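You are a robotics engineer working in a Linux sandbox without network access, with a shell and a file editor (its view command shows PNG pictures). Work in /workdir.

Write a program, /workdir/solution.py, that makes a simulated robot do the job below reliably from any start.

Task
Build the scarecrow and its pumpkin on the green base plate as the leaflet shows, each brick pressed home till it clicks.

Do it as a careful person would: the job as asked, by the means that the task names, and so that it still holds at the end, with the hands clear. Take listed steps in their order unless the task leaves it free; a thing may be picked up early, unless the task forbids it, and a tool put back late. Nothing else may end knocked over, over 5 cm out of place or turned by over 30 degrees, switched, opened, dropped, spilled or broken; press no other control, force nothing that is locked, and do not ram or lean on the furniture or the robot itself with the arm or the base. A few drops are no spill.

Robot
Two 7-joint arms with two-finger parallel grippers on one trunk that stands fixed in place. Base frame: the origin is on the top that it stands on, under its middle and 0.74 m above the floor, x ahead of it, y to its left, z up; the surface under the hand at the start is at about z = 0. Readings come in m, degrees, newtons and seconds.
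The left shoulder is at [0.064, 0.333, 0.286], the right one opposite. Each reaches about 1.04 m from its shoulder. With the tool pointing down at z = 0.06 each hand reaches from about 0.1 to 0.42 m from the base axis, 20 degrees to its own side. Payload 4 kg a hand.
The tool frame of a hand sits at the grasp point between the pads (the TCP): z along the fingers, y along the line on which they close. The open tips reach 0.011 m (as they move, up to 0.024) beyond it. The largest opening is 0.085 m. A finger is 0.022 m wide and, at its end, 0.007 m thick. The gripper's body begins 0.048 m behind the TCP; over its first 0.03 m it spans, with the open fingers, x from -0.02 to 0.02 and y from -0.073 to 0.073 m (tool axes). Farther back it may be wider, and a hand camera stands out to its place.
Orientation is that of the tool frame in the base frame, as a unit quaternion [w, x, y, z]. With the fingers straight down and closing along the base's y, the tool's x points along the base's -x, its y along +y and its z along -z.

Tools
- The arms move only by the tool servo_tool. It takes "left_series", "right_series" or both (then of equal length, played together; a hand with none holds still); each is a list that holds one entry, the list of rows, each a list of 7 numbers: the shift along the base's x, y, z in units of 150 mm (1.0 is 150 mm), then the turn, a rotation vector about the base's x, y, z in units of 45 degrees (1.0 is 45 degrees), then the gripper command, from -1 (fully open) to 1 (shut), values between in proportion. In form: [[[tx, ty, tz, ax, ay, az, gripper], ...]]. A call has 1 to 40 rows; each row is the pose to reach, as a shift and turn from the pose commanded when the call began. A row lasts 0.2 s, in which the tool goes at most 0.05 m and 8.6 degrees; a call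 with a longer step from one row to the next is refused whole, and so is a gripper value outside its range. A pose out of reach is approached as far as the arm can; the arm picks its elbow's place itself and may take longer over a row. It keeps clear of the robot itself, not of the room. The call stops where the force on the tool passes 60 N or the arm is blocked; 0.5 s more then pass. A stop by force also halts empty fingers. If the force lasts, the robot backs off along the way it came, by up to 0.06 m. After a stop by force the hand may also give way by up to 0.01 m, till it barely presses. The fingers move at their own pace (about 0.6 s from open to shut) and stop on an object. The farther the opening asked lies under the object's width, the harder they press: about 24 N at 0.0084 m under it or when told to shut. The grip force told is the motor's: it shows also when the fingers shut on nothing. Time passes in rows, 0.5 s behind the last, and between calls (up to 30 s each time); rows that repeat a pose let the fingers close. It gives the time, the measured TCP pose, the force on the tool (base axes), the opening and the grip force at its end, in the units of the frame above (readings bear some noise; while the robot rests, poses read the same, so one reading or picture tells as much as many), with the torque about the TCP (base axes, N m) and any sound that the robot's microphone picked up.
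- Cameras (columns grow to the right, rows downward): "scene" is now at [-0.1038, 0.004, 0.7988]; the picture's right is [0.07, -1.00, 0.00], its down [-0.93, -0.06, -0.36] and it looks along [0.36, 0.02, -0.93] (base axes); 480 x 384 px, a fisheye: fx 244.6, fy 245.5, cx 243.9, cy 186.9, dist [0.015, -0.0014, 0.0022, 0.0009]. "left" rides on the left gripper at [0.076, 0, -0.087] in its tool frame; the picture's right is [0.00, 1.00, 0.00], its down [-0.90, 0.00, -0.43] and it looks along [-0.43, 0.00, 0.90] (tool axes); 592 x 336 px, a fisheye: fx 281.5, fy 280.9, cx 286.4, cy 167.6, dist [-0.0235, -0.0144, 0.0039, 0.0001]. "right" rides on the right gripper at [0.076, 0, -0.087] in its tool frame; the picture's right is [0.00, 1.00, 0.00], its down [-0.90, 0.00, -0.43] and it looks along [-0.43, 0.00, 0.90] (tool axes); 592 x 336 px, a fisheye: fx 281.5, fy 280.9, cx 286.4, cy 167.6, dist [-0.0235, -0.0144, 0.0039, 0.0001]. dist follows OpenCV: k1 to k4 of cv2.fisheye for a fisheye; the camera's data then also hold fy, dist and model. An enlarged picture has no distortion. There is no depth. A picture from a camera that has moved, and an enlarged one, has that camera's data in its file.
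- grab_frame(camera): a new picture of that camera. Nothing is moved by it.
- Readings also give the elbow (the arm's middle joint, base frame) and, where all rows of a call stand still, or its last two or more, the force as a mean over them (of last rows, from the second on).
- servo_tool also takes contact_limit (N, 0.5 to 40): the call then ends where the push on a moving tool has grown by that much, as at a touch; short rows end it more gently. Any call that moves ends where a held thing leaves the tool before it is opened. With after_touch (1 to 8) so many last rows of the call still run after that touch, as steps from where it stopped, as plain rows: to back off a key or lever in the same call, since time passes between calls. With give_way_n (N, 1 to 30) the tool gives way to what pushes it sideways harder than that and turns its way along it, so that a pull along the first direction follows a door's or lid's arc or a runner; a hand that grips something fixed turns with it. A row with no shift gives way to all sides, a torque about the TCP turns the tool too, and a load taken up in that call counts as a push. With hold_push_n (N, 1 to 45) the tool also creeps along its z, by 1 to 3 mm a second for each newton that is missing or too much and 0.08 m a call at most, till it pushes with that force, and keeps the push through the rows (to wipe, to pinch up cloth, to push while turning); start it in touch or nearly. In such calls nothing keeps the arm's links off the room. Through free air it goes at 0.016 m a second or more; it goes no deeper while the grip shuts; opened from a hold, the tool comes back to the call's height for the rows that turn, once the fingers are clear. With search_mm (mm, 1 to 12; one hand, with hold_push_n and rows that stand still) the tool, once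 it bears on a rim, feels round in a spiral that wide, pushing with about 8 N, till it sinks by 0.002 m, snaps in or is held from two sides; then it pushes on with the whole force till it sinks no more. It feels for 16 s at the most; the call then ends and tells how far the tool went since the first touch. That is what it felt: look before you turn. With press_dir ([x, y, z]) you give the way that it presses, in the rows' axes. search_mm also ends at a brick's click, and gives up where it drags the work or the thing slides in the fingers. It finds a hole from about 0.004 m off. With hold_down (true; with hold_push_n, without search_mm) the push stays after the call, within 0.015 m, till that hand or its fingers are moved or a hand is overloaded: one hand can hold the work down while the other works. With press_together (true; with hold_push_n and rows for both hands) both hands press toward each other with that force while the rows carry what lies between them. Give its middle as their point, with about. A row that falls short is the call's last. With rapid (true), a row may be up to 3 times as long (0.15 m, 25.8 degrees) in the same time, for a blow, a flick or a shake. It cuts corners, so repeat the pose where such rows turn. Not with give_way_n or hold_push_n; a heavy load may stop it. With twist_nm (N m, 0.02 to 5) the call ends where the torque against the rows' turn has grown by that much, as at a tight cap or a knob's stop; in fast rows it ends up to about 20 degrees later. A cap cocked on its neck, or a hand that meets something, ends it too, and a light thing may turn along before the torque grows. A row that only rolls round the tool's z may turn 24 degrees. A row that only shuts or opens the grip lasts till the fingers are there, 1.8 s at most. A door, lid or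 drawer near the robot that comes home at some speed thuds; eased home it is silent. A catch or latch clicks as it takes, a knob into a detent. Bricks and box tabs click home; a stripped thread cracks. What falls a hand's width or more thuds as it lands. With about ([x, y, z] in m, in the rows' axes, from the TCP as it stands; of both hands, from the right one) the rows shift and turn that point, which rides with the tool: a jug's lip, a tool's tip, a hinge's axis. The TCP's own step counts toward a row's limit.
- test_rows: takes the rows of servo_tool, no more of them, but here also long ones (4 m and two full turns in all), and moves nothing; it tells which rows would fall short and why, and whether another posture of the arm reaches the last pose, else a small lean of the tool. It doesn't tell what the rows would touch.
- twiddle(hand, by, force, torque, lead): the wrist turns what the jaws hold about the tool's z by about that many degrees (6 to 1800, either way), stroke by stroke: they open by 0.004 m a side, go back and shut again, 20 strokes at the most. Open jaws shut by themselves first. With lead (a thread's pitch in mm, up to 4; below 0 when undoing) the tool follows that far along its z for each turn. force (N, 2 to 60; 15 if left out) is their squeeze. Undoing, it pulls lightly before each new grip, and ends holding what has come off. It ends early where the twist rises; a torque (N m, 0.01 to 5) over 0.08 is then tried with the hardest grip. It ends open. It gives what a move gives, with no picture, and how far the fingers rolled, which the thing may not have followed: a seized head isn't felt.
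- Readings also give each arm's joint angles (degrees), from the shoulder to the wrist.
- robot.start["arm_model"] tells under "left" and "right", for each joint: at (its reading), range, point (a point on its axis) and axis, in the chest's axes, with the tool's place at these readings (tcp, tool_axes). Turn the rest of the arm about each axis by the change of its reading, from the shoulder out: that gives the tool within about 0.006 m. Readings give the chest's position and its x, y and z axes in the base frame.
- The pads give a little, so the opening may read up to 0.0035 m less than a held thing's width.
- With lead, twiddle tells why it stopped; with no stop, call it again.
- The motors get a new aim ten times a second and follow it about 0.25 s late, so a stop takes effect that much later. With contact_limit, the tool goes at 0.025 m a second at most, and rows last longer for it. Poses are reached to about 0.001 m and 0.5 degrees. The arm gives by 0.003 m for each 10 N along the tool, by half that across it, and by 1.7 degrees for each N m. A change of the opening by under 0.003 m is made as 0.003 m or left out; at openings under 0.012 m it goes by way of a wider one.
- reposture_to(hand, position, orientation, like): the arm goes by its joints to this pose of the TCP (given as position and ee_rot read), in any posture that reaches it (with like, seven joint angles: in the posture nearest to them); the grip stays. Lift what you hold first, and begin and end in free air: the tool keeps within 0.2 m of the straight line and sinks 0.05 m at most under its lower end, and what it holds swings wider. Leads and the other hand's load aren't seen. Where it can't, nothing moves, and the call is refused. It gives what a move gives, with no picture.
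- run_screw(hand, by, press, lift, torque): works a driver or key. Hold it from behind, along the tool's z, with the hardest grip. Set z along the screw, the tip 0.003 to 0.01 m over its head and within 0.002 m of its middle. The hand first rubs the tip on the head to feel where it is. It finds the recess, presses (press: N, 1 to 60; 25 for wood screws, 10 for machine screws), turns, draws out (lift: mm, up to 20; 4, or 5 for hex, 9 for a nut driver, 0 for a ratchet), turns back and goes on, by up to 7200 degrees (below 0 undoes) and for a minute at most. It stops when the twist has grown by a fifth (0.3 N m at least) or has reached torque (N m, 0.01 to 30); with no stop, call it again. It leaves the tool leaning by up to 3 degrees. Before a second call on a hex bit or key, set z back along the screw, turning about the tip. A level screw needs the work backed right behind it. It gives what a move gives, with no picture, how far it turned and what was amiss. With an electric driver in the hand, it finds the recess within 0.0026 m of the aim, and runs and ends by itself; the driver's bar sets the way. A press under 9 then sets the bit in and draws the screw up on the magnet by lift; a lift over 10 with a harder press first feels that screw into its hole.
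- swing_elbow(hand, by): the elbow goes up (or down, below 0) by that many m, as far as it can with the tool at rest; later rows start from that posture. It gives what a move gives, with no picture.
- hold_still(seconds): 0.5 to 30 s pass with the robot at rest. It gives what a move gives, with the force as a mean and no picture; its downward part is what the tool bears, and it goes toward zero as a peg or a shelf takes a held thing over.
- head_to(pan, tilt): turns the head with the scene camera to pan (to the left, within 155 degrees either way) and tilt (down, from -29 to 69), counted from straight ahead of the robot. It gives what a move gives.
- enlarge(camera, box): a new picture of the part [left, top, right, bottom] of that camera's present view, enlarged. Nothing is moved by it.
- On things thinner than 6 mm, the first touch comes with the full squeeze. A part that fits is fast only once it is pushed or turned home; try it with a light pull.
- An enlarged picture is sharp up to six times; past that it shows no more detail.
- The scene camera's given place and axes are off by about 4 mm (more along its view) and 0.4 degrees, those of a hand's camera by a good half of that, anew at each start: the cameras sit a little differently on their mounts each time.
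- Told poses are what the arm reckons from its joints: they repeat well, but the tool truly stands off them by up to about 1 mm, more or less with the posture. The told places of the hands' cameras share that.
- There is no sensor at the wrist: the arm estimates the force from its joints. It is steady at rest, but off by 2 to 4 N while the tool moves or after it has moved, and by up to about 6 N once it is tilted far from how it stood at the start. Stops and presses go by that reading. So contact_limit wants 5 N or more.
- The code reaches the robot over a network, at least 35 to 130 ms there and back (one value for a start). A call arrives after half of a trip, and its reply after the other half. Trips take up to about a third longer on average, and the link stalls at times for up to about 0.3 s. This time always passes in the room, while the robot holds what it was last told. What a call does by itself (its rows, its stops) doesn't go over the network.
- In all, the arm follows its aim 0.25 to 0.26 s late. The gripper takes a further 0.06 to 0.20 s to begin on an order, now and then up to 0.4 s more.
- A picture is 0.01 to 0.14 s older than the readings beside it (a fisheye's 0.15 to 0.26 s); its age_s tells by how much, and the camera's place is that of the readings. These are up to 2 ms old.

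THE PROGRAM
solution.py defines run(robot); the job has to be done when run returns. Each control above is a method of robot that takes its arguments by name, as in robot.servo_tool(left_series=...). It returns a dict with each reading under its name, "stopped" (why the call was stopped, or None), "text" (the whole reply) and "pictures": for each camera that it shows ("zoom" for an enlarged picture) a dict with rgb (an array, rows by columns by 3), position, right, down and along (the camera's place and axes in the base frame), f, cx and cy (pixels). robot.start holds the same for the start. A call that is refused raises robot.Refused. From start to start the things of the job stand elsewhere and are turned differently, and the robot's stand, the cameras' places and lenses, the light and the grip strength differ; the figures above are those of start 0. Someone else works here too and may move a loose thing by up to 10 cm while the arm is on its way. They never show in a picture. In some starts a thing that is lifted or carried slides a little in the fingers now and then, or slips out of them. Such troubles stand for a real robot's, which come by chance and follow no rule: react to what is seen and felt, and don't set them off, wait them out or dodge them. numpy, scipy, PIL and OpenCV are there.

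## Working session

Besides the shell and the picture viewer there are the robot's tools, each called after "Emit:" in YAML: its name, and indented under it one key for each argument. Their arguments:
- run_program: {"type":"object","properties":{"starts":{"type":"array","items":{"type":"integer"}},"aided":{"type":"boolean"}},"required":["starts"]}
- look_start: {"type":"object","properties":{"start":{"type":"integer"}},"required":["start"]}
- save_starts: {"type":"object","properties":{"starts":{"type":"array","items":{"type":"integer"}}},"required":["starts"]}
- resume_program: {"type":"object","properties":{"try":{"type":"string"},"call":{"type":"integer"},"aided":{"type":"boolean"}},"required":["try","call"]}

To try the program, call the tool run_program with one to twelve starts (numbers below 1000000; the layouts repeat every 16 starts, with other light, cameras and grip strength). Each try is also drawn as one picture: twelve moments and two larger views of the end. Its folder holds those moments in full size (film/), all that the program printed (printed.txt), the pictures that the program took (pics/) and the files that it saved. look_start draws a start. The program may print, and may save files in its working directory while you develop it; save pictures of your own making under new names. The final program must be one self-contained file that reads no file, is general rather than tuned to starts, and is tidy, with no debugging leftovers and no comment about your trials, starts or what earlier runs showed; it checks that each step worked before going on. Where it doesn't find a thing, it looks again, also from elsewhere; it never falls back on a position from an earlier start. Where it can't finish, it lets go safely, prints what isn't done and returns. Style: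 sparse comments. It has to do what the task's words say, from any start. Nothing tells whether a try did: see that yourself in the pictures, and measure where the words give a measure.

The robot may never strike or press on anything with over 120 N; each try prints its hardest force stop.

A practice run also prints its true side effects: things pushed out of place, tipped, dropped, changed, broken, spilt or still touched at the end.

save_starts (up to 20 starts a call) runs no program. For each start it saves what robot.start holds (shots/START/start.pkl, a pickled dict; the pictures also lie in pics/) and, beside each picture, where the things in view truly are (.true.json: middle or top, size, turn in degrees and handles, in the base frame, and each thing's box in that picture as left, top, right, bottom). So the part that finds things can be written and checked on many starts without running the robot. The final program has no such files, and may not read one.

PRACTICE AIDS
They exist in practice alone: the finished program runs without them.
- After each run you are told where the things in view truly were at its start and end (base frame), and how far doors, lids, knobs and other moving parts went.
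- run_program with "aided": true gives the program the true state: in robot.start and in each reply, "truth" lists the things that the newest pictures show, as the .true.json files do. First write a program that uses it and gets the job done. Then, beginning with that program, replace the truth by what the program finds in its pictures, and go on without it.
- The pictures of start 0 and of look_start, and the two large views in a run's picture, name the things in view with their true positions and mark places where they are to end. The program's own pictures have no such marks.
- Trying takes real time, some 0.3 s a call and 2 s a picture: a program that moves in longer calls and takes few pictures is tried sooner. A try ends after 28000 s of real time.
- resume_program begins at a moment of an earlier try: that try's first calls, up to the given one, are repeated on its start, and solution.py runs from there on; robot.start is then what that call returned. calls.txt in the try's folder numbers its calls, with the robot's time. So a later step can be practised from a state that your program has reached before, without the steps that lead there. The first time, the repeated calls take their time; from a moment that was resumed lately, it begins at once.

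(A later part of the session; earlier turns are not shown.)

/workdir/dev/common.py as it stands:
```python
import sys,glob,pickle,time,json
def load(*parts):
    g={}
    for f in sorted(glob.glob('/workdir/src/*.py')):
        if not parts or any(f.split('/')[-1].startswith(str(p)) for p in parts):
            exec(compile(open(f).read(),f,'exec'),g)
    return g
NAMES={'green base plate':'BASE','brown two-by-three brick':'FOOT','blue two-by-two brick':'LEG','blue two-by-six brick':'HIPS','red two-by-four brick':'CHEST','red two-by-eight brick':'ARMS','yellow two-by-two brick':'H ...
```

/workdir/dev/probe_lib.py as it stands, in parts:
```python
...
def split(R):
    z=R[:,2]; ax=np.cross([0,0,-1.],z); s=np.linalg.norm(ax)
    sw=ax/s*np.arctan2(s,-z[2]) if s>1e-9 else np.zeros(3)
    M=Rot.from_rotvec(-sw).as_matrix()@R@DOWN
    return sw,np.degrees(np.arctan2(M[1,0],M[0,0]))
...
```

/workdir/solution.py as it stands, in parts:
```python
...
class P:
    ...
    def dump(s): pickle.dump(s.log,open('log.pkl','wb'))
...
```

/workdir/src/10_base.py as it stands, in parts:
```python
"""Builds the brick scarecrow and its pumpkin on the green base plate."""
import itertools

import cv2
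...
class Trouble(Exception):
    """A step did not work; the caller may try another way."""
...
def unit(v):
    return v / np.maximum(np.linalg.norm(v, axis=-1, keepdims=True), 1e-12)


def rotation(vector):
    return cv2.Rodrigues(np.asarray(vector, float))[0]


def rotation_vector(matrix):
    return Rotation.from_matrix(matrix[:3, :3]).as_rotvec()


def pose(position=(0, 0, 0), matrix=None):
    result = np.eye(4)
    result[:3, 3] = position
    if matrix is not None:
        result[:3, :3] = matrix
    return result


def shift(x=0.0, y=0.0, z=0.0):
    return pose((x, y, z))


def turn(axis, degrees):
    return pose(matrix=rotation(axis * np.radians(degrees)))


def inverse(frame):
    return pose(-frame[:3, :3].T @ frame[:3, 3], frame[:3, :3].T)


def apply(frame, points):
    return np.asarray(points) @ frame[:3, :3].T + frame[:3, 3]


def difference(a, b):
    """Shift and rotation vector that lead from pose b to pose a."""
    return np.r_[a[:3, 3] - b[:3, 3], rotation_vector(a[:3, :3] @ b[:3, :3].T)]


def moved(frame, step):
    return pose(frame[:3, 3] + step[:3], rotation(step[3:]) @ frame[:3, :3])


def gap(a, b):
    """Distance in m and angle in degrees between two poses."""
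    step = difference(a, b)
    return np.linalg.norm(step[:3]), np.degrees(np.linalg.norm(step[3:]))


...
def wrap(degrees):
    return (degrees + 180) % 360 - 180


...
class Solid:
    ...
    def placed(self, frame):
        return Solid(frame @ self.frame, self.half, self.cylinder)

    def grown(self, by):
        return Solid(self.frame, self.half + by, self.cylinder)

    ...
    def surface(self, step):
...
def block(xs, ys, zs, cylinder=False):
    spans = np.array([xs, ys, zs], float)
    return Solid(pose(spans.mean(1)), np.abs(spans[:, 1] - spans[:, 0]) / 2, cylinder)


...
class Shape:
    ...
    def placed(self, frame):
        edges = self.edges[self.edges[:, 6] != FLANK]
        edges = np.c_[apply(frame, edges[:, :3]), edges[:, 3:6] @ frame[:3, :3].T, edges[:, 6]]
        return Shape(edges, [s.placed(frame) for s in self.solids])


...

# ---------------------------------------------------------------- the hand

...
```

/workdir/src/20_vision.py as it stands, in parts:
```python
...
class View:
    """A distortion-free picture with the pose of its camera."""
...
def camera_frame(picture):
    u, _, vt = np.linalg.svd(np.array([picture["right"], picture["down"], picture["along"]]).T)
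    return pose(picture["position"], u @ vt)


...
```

View /tmp/a.png

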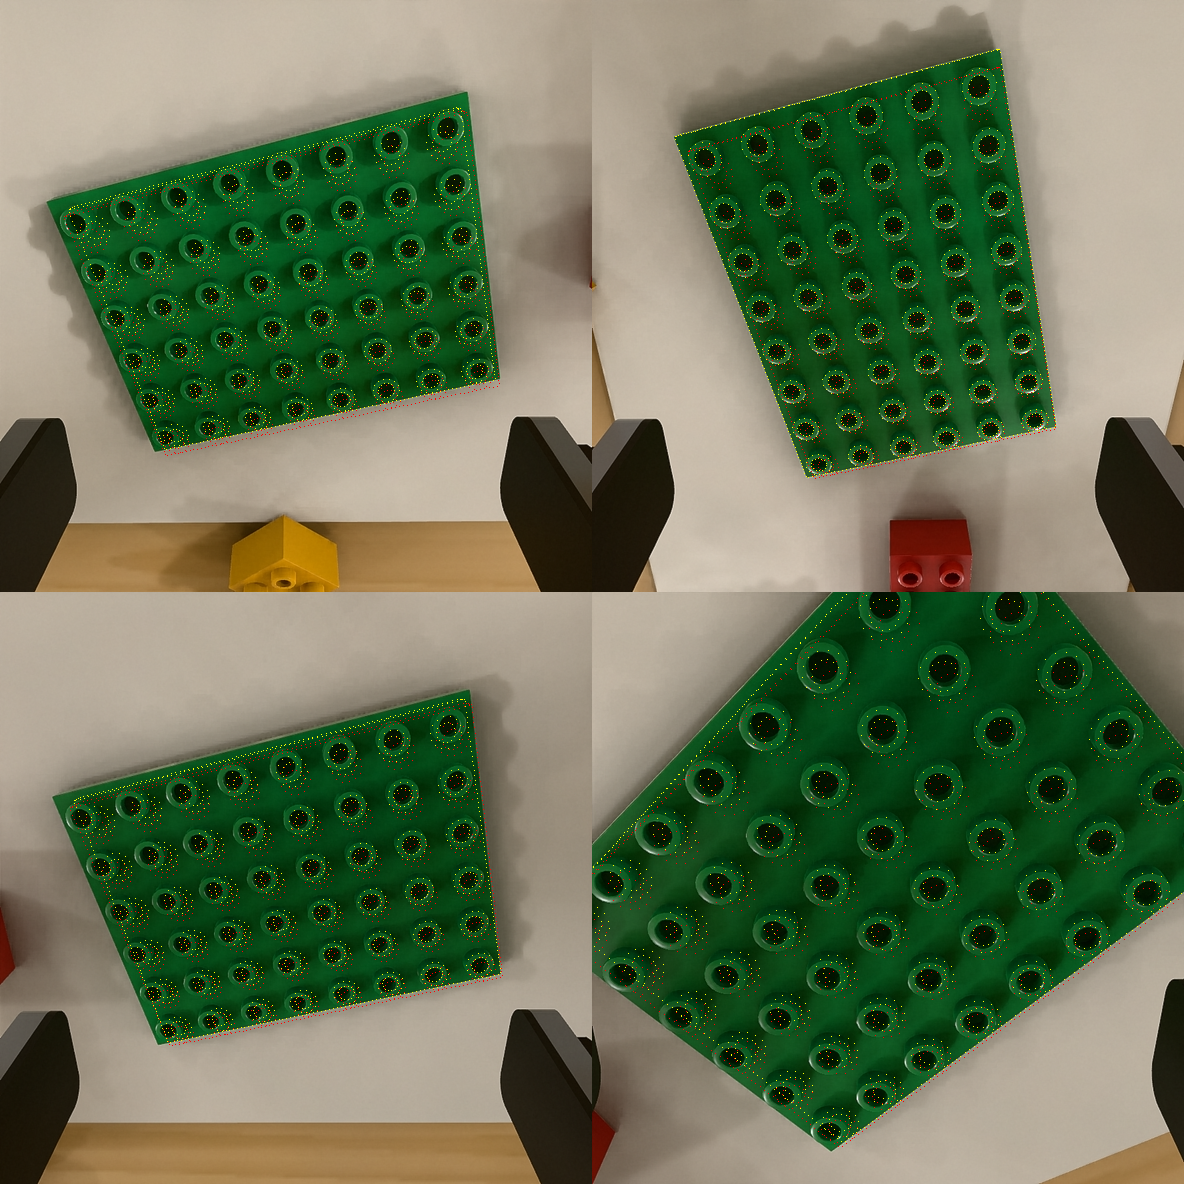

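```bash
cd /workdir && python3 - <<'EOF'
import pickle,json,numpy as np
s=pickle.load(open('shots/0/start.pkl','rb'))
print([k for k in s]); print(json.dumps(s['arm_model']['left'])[:1500])
t=json.load(open('shots/0/pics/000_scene.true.json'))
t=t if isinstance(t,list) else t['things']
for x in t[:2]+t[-5:]: print(json.dumps(x)[:330])
EOF
ls runs/008_start12 runs/008_start12/film | head -30; ls shots/0/pics
```

```text
['stopped', 'text', 'time', 'left_position', 'left_ee_rot', 'left_wrist_force', 'left_wrist_torque', 'left_width', 'left_grasp_force', 'left_joint angles', 'left_elbow', 'right_position', 'right_ee_rot', 'right_wrist_force', 'right_wrist_torque', 'right_width', 'right_grasp_force', 'right_joint angles', 'right_elbow', 'chest position', 'chest axes', 'head pan, tilt', 'pictures', 'arm_model']
{"at": [50.77, 37.38, 9.67, 54.61, -5.82, 88.41, 137.14], "range": [[-175.0, 175.0], [-126.0, 126.0], [-175.0, 175.0], [2.0, 145.0], [-175.0, 175.0], [-117.0, 117.0], [-175.0, 175.0]], "point": [[0.06, 0.33, -0.1283], [0.0642, 0.3334, 0.0], [0.1499, 0.2385, 0.1672], [0.2263, 0.1349, 0.3337], [0.3746, -0.0115, 0.3273], [0.4521, -0.0837, 0.3244], [0.4521, -0.0838, 0.1569]], "axis": [[0.0, 0.0, -1.0], [0.7746, 0.6325, 0.0], [0.384, -0.4703, 0.7946], [0.6792, 0.7269, 0.102], [0.7323, -0.6804, -0.0277], [0.6807, 0.7326, 0.0006], [0.0005, 0.0004, -1.0]], "slides": [false, false, false, false, false, false, false], "tcp": [0.4521, -0.0837, 0.0149], "tool_axes": [[-1.0, 0.0007, -0.0005], [0.0007, 1.0, 0.0004], [0.0005, 0.0004, -1.0]]}
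{"name": "green base plate", "centre": [0.351, -0.178, 0.014], "size": [0.128, 0.096, 0.011], "yaw": -174.0, "tilt": 0, "foot_top_z": [0.009, 0.02], "box": [288, 135, 317, 168]}
{"name": "brown two-by-three brick", "centre": [0.233, -0.381, 0.021], "size": [0.048, 0.032, 0.023], "yaw": 104.0, "tilt": 0, "foot_top_z": [0.009, 0.032], "box": [349, 178, 364, 189]}
{"name": "black two-by-four building plate", "centre": [0.328, -0.451, 0.014], "size": [0.064, 0.032, 0.011], "yaw": -5.0, "tilt": 0, "foot_top_z": [0.009, 0.02], "box": [365, 155, 373, 172]}
{"name": "black two-by-two brick", "centre": [0.233, -0.484, 0.012], "size": [0.032, 0.032, 0.023], "yaw": 165.0, "tilt": 0, "foot_top_z": [0.0, 0.023], "box": [375, 181, 384, 189]}
{"name": "orange round brick", "centre": [0.104, 0.071, 0.012], "size": [0.032, 0.032, 0.023], "yaw": 96.0, "tilt": 0, "foot_top_z": [0.0, 0.023], "box": [223, 207, 234, 218]}
{"name": "scarecrow leaflet", "centre": [0.583, -0.144, 0.133], "size": [0.42, 0.193, 0.265], "yaw": -100.0, "tilt": 0, "foot_top_z": [0.0, 0.265], "box": [236, 36, 369, 136]}
{"name": "brick play board", "centre": [0.325, -0.13, 0.005], "size": [0.66, 0.21, 0.009], "yaw": -90.0, "tilt": 0, "foot_top_z": [0.0, 0.009], "box": [197, 129, 374, 189]}
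runs/008_start12:
calls.txt
film
film.png
log.pkl
pics
printed.txt
solution.py

runs/008_start12/film:
00_0s.png
01_7s.png
02_13s.png
03_18s.png
04_24s.png
05_29s.png
06_43s.png
07_48s.png
08_55s.png
09_61s.png
10_70s.png
11_70s.png
000_left.json
000_left.png
000_left.true.json
000_right.json
000_right.png
000_right.true.json
000_scene.json
000_scene.png
000_scene.true.json
```

```bash
cd /workdir && python3 - <<'EOF'
import cv2,numpy as np
ims=[cv2.imread(f'shots/{i}/pics/000_scene.png')[20:340,40:440] for i in range(16)]
cv2.imwrite('/tmp/a.png',np.vstack([np.hstack(ims[r*4:r*4+4]) for r in range(4)]))
EOF
```

```text
(no output)
```

View /tmp/a.png

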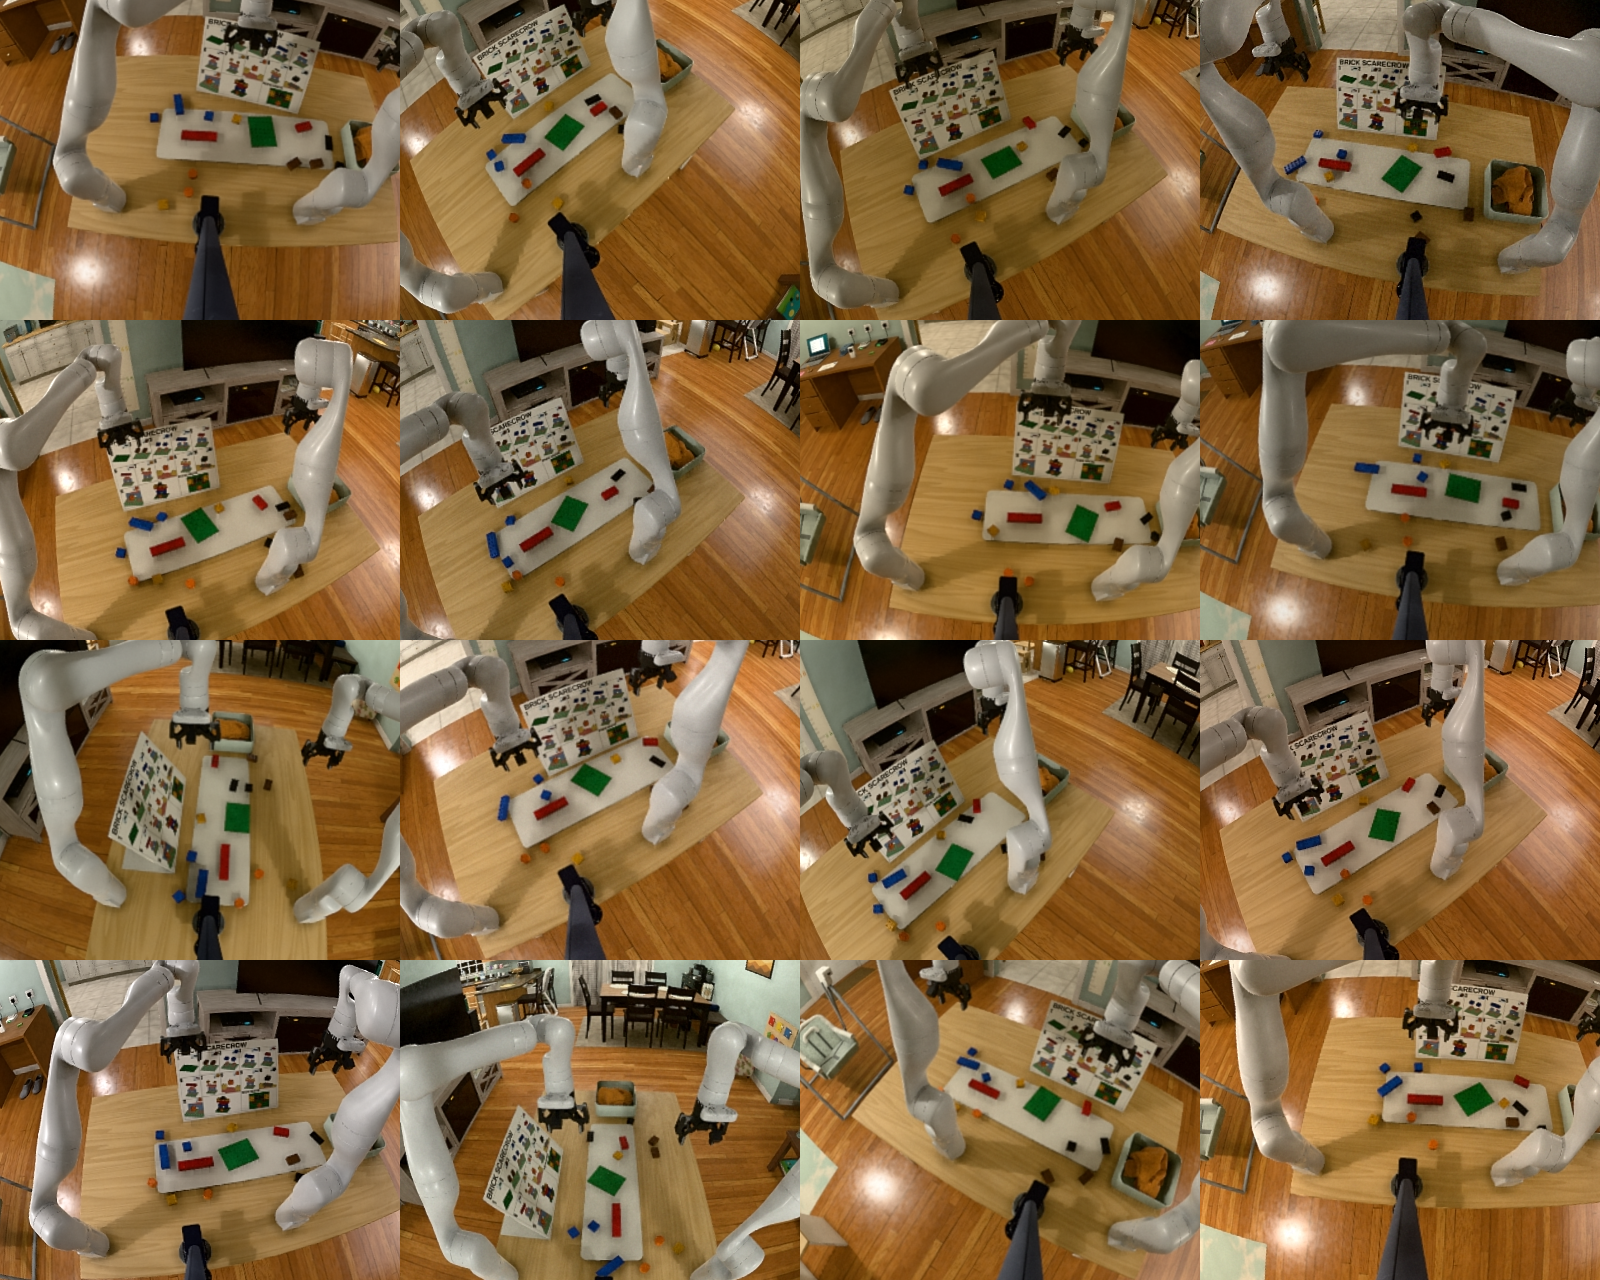

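View /workdir/runs/008_start12/film/11_70s.png

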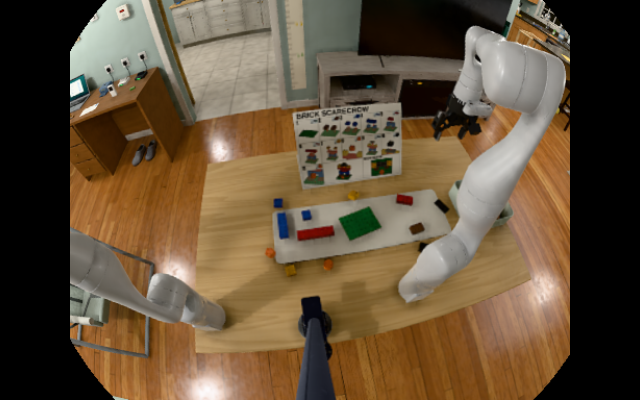

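```bash
cd /workdir && python3 - <<'EOF'
import json,numpy as np
def T(i):
    out={}
    for c in ('scene','left','right'):
        t=json.load(open(f'shots/{i}/pics/000_{c}.true.json')); t=t if isinstance(t,list) else t['things']
        for x in t: out[(x['name'],tuple(x.get('centre',[0])))]=x
    return list(out.values())
for i in range(16):
    t=T(i); b=[x for x in t if 'size' in x and ('brick' in x['name'] or 'plate' in x['name']) and 'board' not in x['name']]
    P=np.array([x['centre'] for x in b]); o={x['name'].split()[-1]:(x['centre'][:2],x['yaw']) for x in t if 'size' in x and (x not in b or 'green' in x['name'])}
    print(i,len(b),P.min(0)[:2],P.max(0)[:2],o)
print([ (x['name'],x['centre'],x['yaw']) for x in T(0)][:3]); print([ (x['name'],x['centre'],x['yaw']) for x in T(16)][:3])
EOF
```

```text
0 14 [ 0.055 -0.484] [0.445 0.23 ] {'plate': ([0.351, -0.178], -174.0), 'leaflet': ([0.583, -0.144], -100.0), 'board': ([0.325, -0.13], -90.0)}
1 14 [ 0.126 -0.555] [0.466 0.114] {'plate': ([0.324, -0.221], -78.0), 'leaflet': ([0.622, -0.313], -89.0), 'board': ([0.325, -0.23], -90.0)}
2 14 [ 0.131 -0.579] [0.453 0.122] {'plate': ([0.323, -0.24], 93.0), 'leaflet': ([0.588, -0.165], -88.0)}
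3 14 [ 0.094 -0.165] [0.443 0.53 ] {'plate': ([0.324, 0.092], -26.0), 'board': ([0.325, 0.17], -90.0), 'leaflet': ([0.592, 0.196], -89.0)}
4 14 [ 0.043 -0.543] [0.444 0.125] {'plate': ([0.359, -0.19], 11.0), 'leaflet': ([0.612, -0.138], -94.0)}
5 14 [ 0.087 -0.529] [0.465 0.129] {'plate': ([0.333, -0.207], 120.0), 'board': ([0.325, -0.23], -90.0), 'leaflet': ([0.619, -0.189], -92.0)}
6 14 [ 0.081 -0.573] [0.458 0.128] {'plate': ([0.302, -0.267], -25.0), 'leaflet': ([0.598, -0.208], -92.0)}
7 14 [ 0.092 -0.443] [0.46  0.226] {'plate': ([0.354, -0.147], 83.0), 'board': ([0.325, -0.13], -90.0), 'leaflet': ([0.603, -0.088], -92.0)}
8 14 [ 0.073 -0.281] [0.728 0.103] {'plate': ([0.402, -0.08], -2.0), 'leaflet': ([0.368, 0.233], 2.0), 'board': ([0.397, -0.023], 0.0)}
9 14 [ 0.092 -0.558] [0.456 0.113] {'plate': ([0.348, -0.233], -153.0), 'board': ([0.325, -0.23], -90.0), 'leaflet': ([0.545, -0.308], -90.0)}
10 14 [ 0.074 -0.564] [0.46  0.118] {'plate': ([0.283, -0.216], 108.0), 'board': ([0.325, -0.23], -90.0), 'leaflet': ([0.568, -0.23], -89.0)}
11 14 [ 0.109 -0.571] [0.46 0.13] {'plate': ([0.314, -0.255], -48.0), 'bin': ([0.305, -0.735], -90.0)}
12 14 [ 0.104 -0.559] [0.462 0.115] {'plate': ([0.327, -0.212], 104.0), 'leaflet': ([0.617, -0.233], -88.0)}
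13 14 [ 0.12  -0.256] [0.83 0.11] {'plate': ([0.475, -0.003], -121.0), 'leaflet': ([0.426, 0.289], 1.0), 'board': ([0.48, -0.025], 0.0)}
14 14 [ 0.124 -0.151] [0.455 0.504] {'plate': ([0.369, 0.129], -8.0), 'leaflet': ([0.594, 0.04], -88.0), 'board': ([0.325, 0.17], -90.0)}
15 14 [ 0.127 -0.499] [0.455 0.128] {'plate': ([0.332, -0.232], 122.0), 'board': ([0.325, -0.23], -90.0)}
[('green base plate', [0.351, -0.178, 0.014], -174.0), ('brown two-by-three brick', [0.233, -0.381, 0.021], 104.0), ('brown two-by-three brick', [0.226, -0.291, 0.021], -56.0)]Traceback (most recent call last):
  File "<stdin>", line 12, in <module>
KeyError: 'yaw'
```

```bash
cd /workdir && python3 - <<'EOF'
import pickle
s=pickle.load(open('shots/0/start.pkl','rb'))
for c,p in s['pictures'].items(): print(c,{k:v for k,v in p.items() if k!='rgb'})
EOF
python3 - <<'EOF'
import re
f='/workdir/src/10_base.py'; s=open(f).read()
s=s[:s.index('# ---------------------------------------------------------------- the hand')].rstrip()+'\n'
s=s.replace('import itertools\n','import functools\nimport itertools\n')
open(f,'w').write(s)
EOF
cat > src/15_hand.py <<'EOF'


# ---------------------------------------------------------------- the hand

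FULL_OPENING = 0.085
WRIST_DEPTH = 0.3095
DOWN = turn(Y, 180)
CAMERA_MOUNT = pose((0.0757, 0, -0.087), np.array([Y, (-0.9026, 0, -0.4305), (-0.4305, 0, 0.9026)]).T)
HAND_BODY = [block((-0.0375, 0.0375), (-0.0375, 0.0375), (-0.142, -0.07), cylinder=True),
             block((-0.047, 0.047), (-0.047, 0.047), (-0.35, -0.142), cylinder=True),
             block((0.03, 0.1), (-0.05, 0.05), (-0.135, -0.075))]


def tip_reach(opening):
    """How far the finger tips stand beyond the TCP."""
    return np.sqrt(0.0575 ** 2 - (0.037 - (FULL_OPENING - opening) / 2) ** 2) - 0.033


def finger_solids(opening):
    y, tip = opening / 2, tip_reach(opening)
    solids = []
    for s in (-1, 1):
        solids += [block((-0.011, 0.011), (s * y, s * (y + 0.0075)), (tip - 0.038, tip)),
                   block((-0.014, 0.014), (s * y, s * (y + 0.025)), (tip - 0.046, tip - 0.034)),
                   block((-0.02, 0.02), (s * y, s * (y + 0.036)), (-0.048, tip - 0.044))]
    return solids + [block((-0.02, 0.02), (-0.073, 0.073), (-0.095, -0.048))]


@functools.lru_cache(maxsize=None)
def hand_skin(opening):
    """Points on the hand's surface, in the tool frame."""
    solids = finger_solids(opening) + HAND_BODY
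    return np.vstack([s.surface(np.clip(0.45 * np.sort(s.half)[1], 0.005, 0.024)) for s in solids])


def clearance(points, solids, enough=0.03):
    """The least distance from the points to the solids, looked into only up to what is enough."""
    least = enough
    low, high = points.min(0), points.max(0)
    for solid in solids:
        middle, extent = solid.frame[:3, 3], np.abs(solid.frame[:3, :3]) @ solid.half + least
        if least > 0 and (low < middle + extent).all() and (high > middle - extent).all():
            near = points[(np.abs(points - middle) < extent).all(1)]
            if len(near):
                least = min(least, solid.distance(near).min())
    return least


def swept(frames, points):
    return np.vstack([apply(frame, points) for frame in frames])
EOF
cat > src/30_motion.py <<'EOF'


# ---------------------------------------------------------------- the arms

SAFE_HEIGHT = 0.35
ROW_SHIFT, ROW_TURN = 0.04, 7.5


def straight(a, b, step=ROW_SHIFT):
    """Poses from a (left out) to b, a row apart."""
    distance, angle = gap(b, a)
    count = int(np.ceil(max(distance / step, angle / ROW_TURN, 1e-3)))
    return [moved(a, difference(b, a) * k / count) for k in range(1, count + 1)]


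def split_turn(a, b):
    """The turn from a to b as a tilt (rotation vector) and a following spin about the vertical (degrees)."""
    x, y, z, w = Rotation.from_matrix(b[:3, :3] @ a[:3, :3].T).as_quat()
    spin = wrap(np.degrees(2 * np.arctan2(z, w)))
    return rotation_vector(turn(Z, -spin)[:3, :3] @ b[:3, :3] @ a[:3, :3].T), spin


class Chain:
    """An arm's kinematics, to foresee where its joints go."""

    def __init__(self, model, chest):
        self.rest = np.radians(model["at"])
        self.points = apply(chest, model["point"])
        self.axes = unit(np.array(model["axis"]) @ chest[:3, :3].T)
        self.tool = chest @ pose(model["tcp"], np.array(model["tool_axes"]).T)
        self.low, self.high = np.radians(np.array(model["range"]) + [3, -3]).T
        self.low[3] = np.radians(16)
        self.shoulder = np.r_[self.points[0, :2], self.points[1, 2]]

    def forward(self, joints):
        matrix, origin = np.eye(3), np.zeros(3)
        points, axes = [], []
        for point, axis, angle in zip(self.points, self.axes, joints - self.rest):
            points.append(matrix @ point + origin)
            axes.append(matrix @ axis)
            matrix = matrix @ rotation(axis * angle)
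            origin = points[-1] - matrix @ point
        return pose(origin, matrix) @ self.tool, np.array(points), np.array(axes)

    def solve(self, joints, target, rounds=3):
        for _ in range(rounds):
            tool, points, axes = self.forward(joints)
            error = difference(target, tool)
            jacobian = np.c_[np.cross(axes, tool[:3, 3] - points), axes].T
            joints = joints + jacobian.T @ np.linalg.solve(jacobian @ jacobian.T + 1e-5 * np.eye(6), error)
        return joints, points, np.abs(error).max()

    def track(self, joints, path):
        """The joints at the end of a path and points along the forearm on the way; None if out of range."""
        low, high = np.minimum(self.low, joints - 0.02), np.maximum(self.high, joints + 0.02)
        forearm = []
        for target in path:
            before = joints
            joints, points, error = self.solve(joints, target)
            if error > 0.004 or (joints < low).any() or (joints > high).any() or np.abs(joints - before).max() > 0.6:
                return None
            forearm.append(np.linspace(points[3], points[5], 6))
        return joints, np.vstack(forearm)

    def polar(self, point):
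        x, y = point[:2] - self.shoulder[:2]
        return np.hypot(x, y), np.degrees(np.arctan2(y, x))

    def at(self, radius, azimuth, z):
        return np.r_[self.shoulder[:2] + radius * turn(Z, azimuth)[:2, 0], z]

    def stretch(self, tool):
        return np.linalg.norm(apply(tool, -WRIST_DEPTH * Z) - self.shoulder)

    def raised(self, tool, z):
        """The pose lifted to a height, and drawn in if the arm would be too short there."""
        result = shift(z=z - tool[2, 3]) @ tool
        inward = unit((self.shoulder - apply(tool, -WRIST_DEPTH * Z)) * [1, 1, 0])
        limit = max(0.7, self.stretch(tool))
        for _ in range(60):
            if self.stretch(result) <= limit:
                break
            result = pose(0.005 * inward) @ result
        return result

    def perch(self, tool):
        """An upright pose high above a tool pose, and the plain elbow-up posture for it."""
        radius, azimuth = self.polar(apply(tool, -0.5 * WRIST_DEPTH * Z))
        roll = np.clip(wrap(split_turn(DOWN, tool)[1] - azimuth + 180), -165, 165)
        target = pose(self.at(np.clip(radius, 0.36, 0.55), azimuth, SAFE_HEIGHT)) @ turn(Z, azimuth + roll - 180) @ DOWN
        joints = np.radians([-azimuth, 20, 0, 70, 0, 90, 0])
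        upright = self.forward(joints)[0]
        joints[6] = np.radians(wrap(-split_turn(upright, target)[1]))
        return target, self.solve(joints, target, 8)[0]

    def crossings(self, a, b):
        """Ways from a to b: in a line or round the shoulder, spinning the short or the long way."""
        tilt, short = split_turn(a, b)
        (radius_a, azimuth_a), (radius_b, azimuth_b) = self.polar(a[:3, 3]), self.polar(b[:3, 3])
        for spin, round_about in itertools.product((short, short - np.copysign(360, short)), (False, True)):
            length = np.linalg.norm(b[:3, 3] - a[:3, 3])
            if round_about:
                length += max(radius_a, radius_b) * np.radians(abs(azimuth_b - azimuth_a)) * 0.4
            angle = np.hypot(spin, np.degrees(np.linalg.norm(tilt)))
            count = int(np.ceil(max(length / ROW_SHIFT, angle / ROW_TURN, 1e-3)))
            path = []
            for t in np.arange(1, count + 1) / count:
                position = a[:3, 3] + t * (b[:3, 3] - a[:3, 3])
                if round_about:
                    position = self.at(radius_a + t * (radius_b - radius_a),
                                       azimuth_a + t * (azimuth_b - azimuth_a), position[2])
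                path.append(pose(position, rotation(Z * np.radians(spin) * t) @ rotation(tilt * t) @ a[:3, :3]))
            yield path

    def routes(self, joints, a, b, skin, solids):
        """Free and reachable paths from a to b (up, across, down), lowest first, each with its last joints."""
        lowest = max(a[2, 3], b[2, 3])
        room_a, room_b = (min(0.012, clearance(apply(end, skin), solids)) - 0.002 for end in (a, b))
        for z in np.arange(lowest, max(lowest, SAFE_HEIGHT) + 0.04, 0.04):
            over_a, over_b = self.raised(a, z), self.raised(b, z)
            up, down = straight(a, over_a), straight(over_b, b)
            if clearance(swept(up, skin), solids) < room_a or clearance(swept(down, skin), solids) < room_b:
                continue
            near = gap(over_a, over_b)[0] < 0.03 and gap(over_a, over_b)[1] < 10
            for across in self.crossings(over_a, over_b):
                if clearance(swept(across, skin), solids) < (min(room_a, room_b) if near else 0.015):
                    continue
                path = up + across + across[-1:] + down
                result = self.track(joints, path)
                if result and clearance(result[1], solids, 0.06) >= 0.055:
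                    yield path, result[0]


class Lens:
    """A camera that takes enlarged, distortion-free pictures around a point."""

    def __init__(self, robot, name):
        self.robot, self.name = robot, name
        self.data = robot.start["pictures"][name]
        self.correction = np.eye(4)

    def picture(self, frame, point, radius):
        """A view of a ball around the point, and the camera's pose as the robot tells it."""
        data = self.data
        p = apply(inverse(frame), point)
        angle = np.arctan2(np.hypot(p[0], p[1]), p[2])
        bent = angle * (1 + sum(k * angle ** (2 * n + 2) for n, k in enumerate(data["dist"])))
        size = np.array(data["rgb"].shape[1::-1])
        half = np.clip(data["f"] * radius / np.linalg.norm(p), 20, size.min() / 2 - 1)
        middle = np.clip(unit(p[:2]) * bent * data["f"] + [data["cx"], data["cy"]], half, size - 1 - half)
        box = [int(v) for v in (*(middle - half), *(middle + half))]
        zoom = self.robot.enlarge(camera=self.name, box=box)["pictures"]["zoom"]
        told = camera_frame(zoom)
        return View(np.asarray(zoom["rgb"]), told @ self.correction, zoom["f"], zoom["cx"], zoom["cy"]), told


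class Arm:
    def __init__(self, robot, name):
        self.robot, self.name, self.reply = robot, name, robot.start
        chest = pose(robot.start["chest position"], np.array(robot.start["chest axes"]).T)
        self.chain = Chain(robot.start["arm_model"][name], chest)
        self.lens = Lens(robot, name)
        self.aim, self.opening = self.tool, FULL_OPENING
        self.parked = self.calibrated = False

    def reading(self, what):
        return self.reply[f"{self.name}_{what}"]

    @property
    def tool(self):
        w, x, y, z = self.reading("ee_rot")
        return pose(self.reading("position"), Rotation.from_quat([x, y, z, w]).as_matrix())

    @property
    def joints(self):
        return np.radians(self.reading("joint angles"))

    @property
    def width(self):
        return self.reading("width")

    def series(self, path):
        grip = float(np.clip(1 - 2 * self.opening / FULL_OPENING, -1, 1))
        steps = [difference(target, self.aim) / np.repeat([0.15, np.pi / 4], 3) for target in path]
        return {f"{self.name}_series": [[[*map(float, step), grip] for step in steps]]}

    def first_part(self, path):
        turned = [gap(target, self.aim)[1] > 165 for target in path[:40]]
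        return turned.index(True) if any(turned) else len(turned)

    def can_follow(self, path):
        return "fall short" not in self.robot.test_rows(**self.series(path[:self.first_part(path)]))["text"]

    def follow(self, path, **options):
        """Plays a path, one pose a row. Returns why it stopped early, or None."""
        self.parked = False
        while path:
            count = self.first_part(path)
            self.reply = self.robot.servo_tool(**self.series(path[:count]), **options)
            self.aim, path = path[count - 1], path[count:]
            stopped = self.reply["stopped"] or ("out of reach" if "out of reach" in self.reply["text"] else None)
            if stopped or "hold_push_n" in options:
                self.aim = self.tool
                return stopped
        return None

    def go(self, path):
        stopped = self.follow(path)
        if stopped:
            raise Trouble(f"the {self.name} arm stopped: {stopped}")

    def grip(self, opening):
        self.opening = opening
        self.follow([self.aim])

    def reposture(self, target, joints):
        x, y, z, w = Rotation.from_matrix(target[:3, :3]).as_quat()
        self.parked = False
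        self.reply = self.robot.reposture_to(hand=self.name, position=target[:3, 3].tolist(),
                                             orientation=[float(v) for v in (w, x, y, z)],
                                             like=np.degrees(joints).tolist())
        self.aim = self.tool
        if gap(self.tool, target)[0] > 0.01:
            raise Trouble(f"the {self.name} arm did not get to its new posture")

    def look(self, point, radius):
        view, told = self.lens.picture(self.tool @ CAMERA_MOUNT, point, radius)
        view.tool = told @ inverse(CAMERA_MOUNT)
        view.screens = [s.placed(view.tool).grown(0.001) for s in finger_solids(self.width)]
        return view
EOF
cat > /tmp/t1.py <<'EOF'
import sys; sys.path.insert(0,'/workdir/dev')
from common import *
globals().update(load())
np.set_printoptions(suppress=True,precision=3,linewidth=200)
class R: pass
r=R(); r.start=pickle.load(open('shots/0/start.pkl','rb'))
print(len(hand_skin(0.045)))
for h in('left','right'):
    a=Arm(r,h); c=a.chain
    print(c.shoulder,gap(c.forward(a.joints)[0],a.tool))
    for psi in (0,90,180,270):
        T=shift(.35,-.1,.03)@turn(Z,psi)@DOWN
        P,q=c.perch(T); print(np.degrees(q).round(),gap(c.forward(q)[0],P),gap(P,T))
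        t=time.time(); rt=next(c.routes(q,P,T,hand_skin(0.045),[block((-2,2),(-2,2),(-1,0))]),None); print(len(rt[0]),np.degrees(rt[1]).round(),time.time()-t)
EOF
python3 /tmp/t1.py
```

```text
scene {'position': array([-0.1038,  0.004 ,  0.7988]), 'right': array([ 0.0688, -0.9976,  0.    ]), 'down': array([-0.9298, -0.0641, -0.3624]), 'along': array([ 0.3615,  0.0249, -0.932 ]), 'f': 244.6, 'cx': 243.9, 'cy': 186.9, 'fy': 245.5, 'dist': array([ 0.015 , -0.0014,  0.0022,  0.0009]), 'model': 'fisheye', 'age_s': 0.206}
right {'position': array([ 0.3646, -0.5594,  0.426 ]), 'right': array([9.0e-04, 1.0e+00, 1.5e-03]), 'down': array([ 0.9026, -0.0014,  0.4305]), 'along': array([ 0.4305,  0.001 , -0.9026]), 'f': 281.5, 'cx': 286.4, 'cy': 167.6, 'fy': 280.9, 'dist': array([-0.0235, -0.0144,  0.0039,  0.0001]), 'model': 'fisheye', 'age_s': 0.161}
left {'position': array([ 0.3766, -0.0846,  0.3875]), 'right': array([8.0e-04, 1.0e+00, 1.7e-03]), 'down': array([ 0.9024, -0.0014,  0.4309]), 'along': array([ 0.4309,  0.0012, -0.9024]), 'f': 281.5, 'cx': 286.4, 'cy': 167.6, 'fy': 280.9, 'dist': array([-0.0235, -0.0144,  0.0039,  0.0001]), 'model': 'fisheye', 'age_s': 0.18}
1622
[0.06  0.33  0.286] (np.float64(0.0004633283169260148), np.float64(0.11412473783290016))
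[ 56.  29.   0.  60.  -0.  91. 124.] (np.float64(3.287014905352939e-16), np.float64(1.3232631927714886e-13)) (np.float64(0.31999999999999995), np.float64(1.4033418597069752e-14))
11 [ 56.  47.   0.  91.  -0.  42. 124.] 0.009200334548950195
[56. 29.  0. 60. -0. 91. 34.] (np.float64(1.2412670766236366e-16), np.float64(2.2319252749618173e-14)) (np.float64(0.31999999999999995), np.float64(1.4033418597069752e-14))
11 [56. 47.  0. 91. -0. 42. 34.] 0.009498357772827148
[ 56.  29.   0.  60.  -0.  91. -56.] (np.float64(1.6653345369377348e-16), np.float64(1.2521712286249956e-13)) (np.float64(0.31999999999999995), np.float64(1.4033418597069752e-14))
11 [ 56.  47.   0.  91.  -0.  42. -56.] 0.008844614028930664
[  56.   29.    0.   60.   -0.   91. -146.] (np.float64(1.3597399555105182e-16), np.float64(4.8614697619778933e-14)) (np.float64(0.31999999999999995), np.float64(1.1411018854638382e-14))
11 [  56.   47.    0.   91.   -0.   42. -146.] 0.009209632873535156
[ 0.06  -0.33   0.286] (np.float64(0.0010630795520172453), np.float64(0.13077589242640233))
[ -8.  16. -61.  88.  14.  84. 127.] (np.float64(2.572149790536903e-15), np.float64(4.338405578930547e-14)) (np.float64(0.31999999999999995), np.float64(2.842170943040401e-14))
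11 [ 14.  42. -35. 120.  46.  32.  98.] 0.009050369262695312
[-334.  112. -364. -142.  -47.  204. -184.] (np.float64(0.3019170992373036), np.float64(33.47967317102623)) (np.float64(0.31999999999999995), np.float64(1.4033418597069752e-14))Traceback (most recent call last):
  File "/tmp/t1.py", line 14, in <module>
    t=time.time(); rt=next(c.routes(q,P,T,hand_skin(0.045),[block((-2,2),(-2,2),(-1,0))]),None); print(len(rt[0]),np.degrees(rt[1]).round(),time.time()-t)
                                                                                                           ~~^^^
TypeError: 'NoneType' object is not subscriptable
```

```bash
cd /workdir && python3 - <<'EOF'
f='/workdir/src/30_motion.py'; s=open(f).read()
s=s.replace('''        joints = np.radians([-azimuth, 20, 0, 70, 0, 90, 0])
        upright = self.forward(joints)[0]
        joints[6] = np.radians(wrap(-split_turn(upright, target)[1]))
''','''        joints = np.radians([azimuth * np.sign(self.axes[0, 2]), 20, 0, 70, 0, 90, 0])
        upright, _, axes = self.forward(joints)
        joints[6] = np.radians(split_turn(upright, target)[1]) * np.sign(axes[6, 2])
''')
open(f,'w').write(s)
EOF
python3 /tmp/t1.py | sed 's/np.float64//g' | cut -c1-120 | tail -9
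cat > dev/build.sh <<'EOF'
#!/bin/bash
# usage: build.sh [extra dev files appended]; src/*.py -> solution.py
cd /workdir; cat src/*.py "$@" > solution.py; python3 -m py_compile solution.py && rm -rf __pycache__ && wc -l solution.py
EOF
chmod +x dev/build.sh
cat > /tmp/p3.py <<'EOF'

import pickle,time
def park(arm):
    c=arm.chain; s=1 if arm.name=='left' else -1
    up=c.raised(arm.tool,max(SAFE_HEIGHT,arm.tool[2,3])); arm.go(straight(arm.aim,up))
    arm.reposture(*c.perch(pose(c.at(.38,110*s,.35))@turn(Z,110*s-180)@DOWN))
def run(robot):
    np.set_printoptions(suppress=True,linewidth=200,precision=3)
    L,R=Arm(robot,'left'),Arm(robot,'right'); log=[]
    for a in (L,R):
        park(a); print(a.reading('joint angles'),a.reply['time'])
    robot.head_to(pan=0,tilt=69)
    g=robot.grab_frame(camera='scene'); wide=g['pictures']['scene']; lens=Lens(robot,'scene'); F=camera_frame(wide)
    print('scene',F[:3,3])
    def keep(tag,v,**k): log.append(dict(tag=tag,rgb=v.rgb,frame=v.frame,f=v.f,c=v.centre,**k))
    log.append(dict(tag='wide',pic=wide,truth=g.get('truth')))
    for x in (.2,.6):
        for y in (-.54,-.18,.18,.54):
            v,_=lens.picture(F,np.array([x,y,0]),0.24); keep('tile',v)
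    v,_=lens.picture(F,np.array([.4,0,0]),2); keep('all',v)
    # own body
    T=pose((.42,0,.25))@turn(Z,0)@DOWN
    P,q=R.chain.perch(pose((.4,-.1,.25))@turn(Z,180)@DOWN); R.reposture(P,q)
    for z,tl in((.33,60),(.33,90)):
        for path,_ in R.chain.routes(R.joints,R.aim,pose((.33,-.1,z))@turn(Z,170)@turn(Y,-tl+25)@DOWN,hand_skin(.085),[]):
            print(R.can_follow(path)); R.follow(path); break
        keep('mast',R.look(apply(R.tool@CAMERA_MOUNT,Z),2))
    R.reposture(P,q)
    for psi in (180,90):
        for path,_ in R.chain.routes(R.joints,R.aim,pose((.3,-.05,.33))@turn(Z,psi)@DOWN,hand_skin(.085),[]):
            R.follow(path); break
        v,_=lens.picture(F,apply(R.tool,-.08*Z),0.13); keep('hand',v,tool=R.tool)
    print(np.degrees(R.joints))
    rows=[[0,0,0,0,0,k*1.,-1] for k in range(1,6)]
    print(robot.test_rows(right_series=[rows])['text'])
    rows=[[0,0,0,0,0,-k*1.,-1] for k in range(1,6)]
    print(robot.test_rows(right_series=[rows])['text'])
    pickle.dump(log,open('log.pkl','wb'))
EOF
dev/build.sh /tmp/p3.py
```

```text
[ 0.06  -0.33   0.286] ((0.0010630795520172453), (0.13077589242640233))
[ 38.   8.  -0.  90.   0.  82. 142.] ((2.830524433501838e-16), (6.741850830392596e-14)) ((0.31999999999999995), (2.84217
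11 [ 38.  36.  -0. 121.   0.  23. 141.] 0.009183406829833984
[  38.    8.   -0.   90.    0.   82. -128.] ((8.326672684688674e-17), (2.1819777464694364e-14)) ((0.31999999999999995), 
11 [  38.   36.   -0.  121.    0.   23. -129.] 0.009115934371948242
[ 38.   8.  -0.  90.   0.  82. -38.] ((3.188872858294072e-16), (1.3723109937468975e-14)) ((0.31999999999999995), (1.4033
11 [ 38.  36.  -0. 121.   0.  23. -39.] 0.009078502655029297
[38.  8. -0. 90.  0. 82. 52.] ((2.9893669801409083e-16), (1.3542853962358463e-14)) ((0.31999999999999995), (1.4033418597
11 [ 38.  36.  -0. 121.   0.  23.  51.] 0.009096622467041016
703 solution.py
```

Emit:
run_program:
  starts: [3]
  aided: true

```text
start 3: the program ran to its end; ended at 39 s after 27 calls; force stops 0; side effects: none; picture: runs/009_start3/film.png
truly, at the start (base frame, m): green base plate middle [0.324, 0.092, 0.014], turned -26.0 degrees; brown two-by-three brick middle [0.203, -0.165, 0.017], turned 2.0 degrees; brown two-by-three brick middle [0.094, -0.017, 0.012], turned 57.0 degrees; blue two-by-two brick middle [0.361, 0.338, 0.021], turned -95.0 degrees; blue two-by-two brick middle [0.443, 0.476, 0.017], turned 2.0 degrees; blue two-by-six brick middle [0.28, 0.519, 0.018], turned 132.0 degrees; red two-by-four brick middle [0.441, -0.048, 0.018], turned -62.0 degrees; red two-by-eight brick middle [0.31, 0.352, 0.021], turned 90.0 degrees; yellow two-by-two brick middle [0.441, 0.072, 0.018], turned -114.0 degrees; yellow two-by-two brick middle [0.257, 0.357, 0.021], turned -49.0 degrees; orange round brick middle [0.189, 0.53, 0.012], turned 28.0 degrees; black two-by-four building plate middle [0.339, -0.07, 0.014], turned -102.0 degrees; black two-by-two brick middle [0.168, 0.015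, 0.012], turned 42.0 degrees; orange round brick middle [0.155, 0.386, 0.012], turned 88.0 degrees; brick play board middle [0.325, 0.17, 0.005], turned -90.0 degrees; scarecrow leaflet middle [0.592, 0.196, 0.133], turned -89.0 degrees
truly, at the end (base frame, m): green base plate middle [0.324, 0.092, 0.014], turned -26.0 degrees; brown two-by-three brick middle [0.203, -0.165, 0.017], turned 2.0 degrees; brown two-by-three brick middle [0.094, -0.017, 0.012], turned 57.0 degrees; blue two-by-two brick middle [0.361, 0.338, 0.021], turned -95.0 degrees; blue two-by-two brick middle [0.443, 0.476, 0.017], turned 2.0 degrees; blue two-by-six brick middle [0.28, 0.519, 0.018], turned 132.0 degrees; red two-by-four brick middle [0.441, -0.048, 0.018], turned -62.0 degrees; red two-by-eight brick middle [0.31, 0.352, 0.021], turned 90.0 degrees; yellow two-by-two brick middle [0.441, 0.072, 0.018], turned -114.0 degrees; yellow two-by-two brick middle [0.257, 0.357, 0.021], turned -49.0 degrees; orange round brick middle [0.189, 0.53, 0.012], turned 28.0 degrees; black two-by-four building plate middle [0.339, -0.07, 0.014], turned -102.0 degrees; black two-by-two brick middle [0.168, 0.015, 0.012], turned 42.0 degrees; orange round brick middle [0.155, 0.386, 0.012], turned 88.0 degrees; brick play board middle [0.325, 0.17, 0.005], turned -90.0 degrees; orange t-shirt middle [0.317, -0.342, 0.033], its own corners (two of the hem, then the upper outer ends) [[0.262, -0.373, 0.006], [0.273, -0.307, 0.006], [0.298, -0.258, 0.008], [0.344, -0.366, 0.005]], the middle of its top edge [0.317, -0.28, 0.031], 21% lying open
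[-106.9, 9.2, 4.0, 88.4, -0.7, 82.4, 1.1] 9.4
[-105.8, 9.3, 5.4, 88.3, -0.9, 82.5, 1.5] 18.4
scene [-0.104  0.     0.799]
True
[  50.6    8.     1.7   93.5   -0.2   78.2 -139.1]
every row is in reach
right hand would fall short: row 3, 4, 5 (row 3: joint 6, 7 at its end (1 is at the shoulder); short by 0.002 m and 31.0 degrees; another posture of the arm reaches the last pose)
```

```bash
cd /workdir && python3 - <<'EOF'
import pickle,cv2,numpy as np
L=pickle.load(open('runs/009_start3/log.pkl','rb'))
t=[e['rgb'] for e in L if e['tag']=='tile']
print([(e['tag'],e['rgb'].shape,round(e['f'])) for e in L[1:]])
a=np.vstack([np.hstack(t[4:][::-1]),np.hstack(t[:4][::-1])])
cv2.imwrite('/tmp/a.png',a[...,::-1])
o=[cv2.resize(e['rgb'],(480,480)) for e in L if e['tag'] in('all','mast','hand')]
cv2.imwrite('/tmp/b.png',np.hstack([o[0],o[1],o[3],o[4]])[...,::-1])
EOF
```

```text
[('tile', (480, 480, 3), 681), ('tile', (480, 480, 3), 793), ('tile', (480, 480, 3), 788), ('tile', (480, 480, 3), 678), ('tile', (480, 480, 3), 782), ('tile', (480, 480, 3), 881), ('tile', (480, 480, 3), 870), ('tile', (480, 480, 3), 779), ('all', (480, 480, 3), 178), ('mast', (592, 592, 3), 360), ('mast', (592, 592, 3), 360), ('hand', (480, 480, 3), 805), ('hand', (480, 480, 3), 798)]
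```

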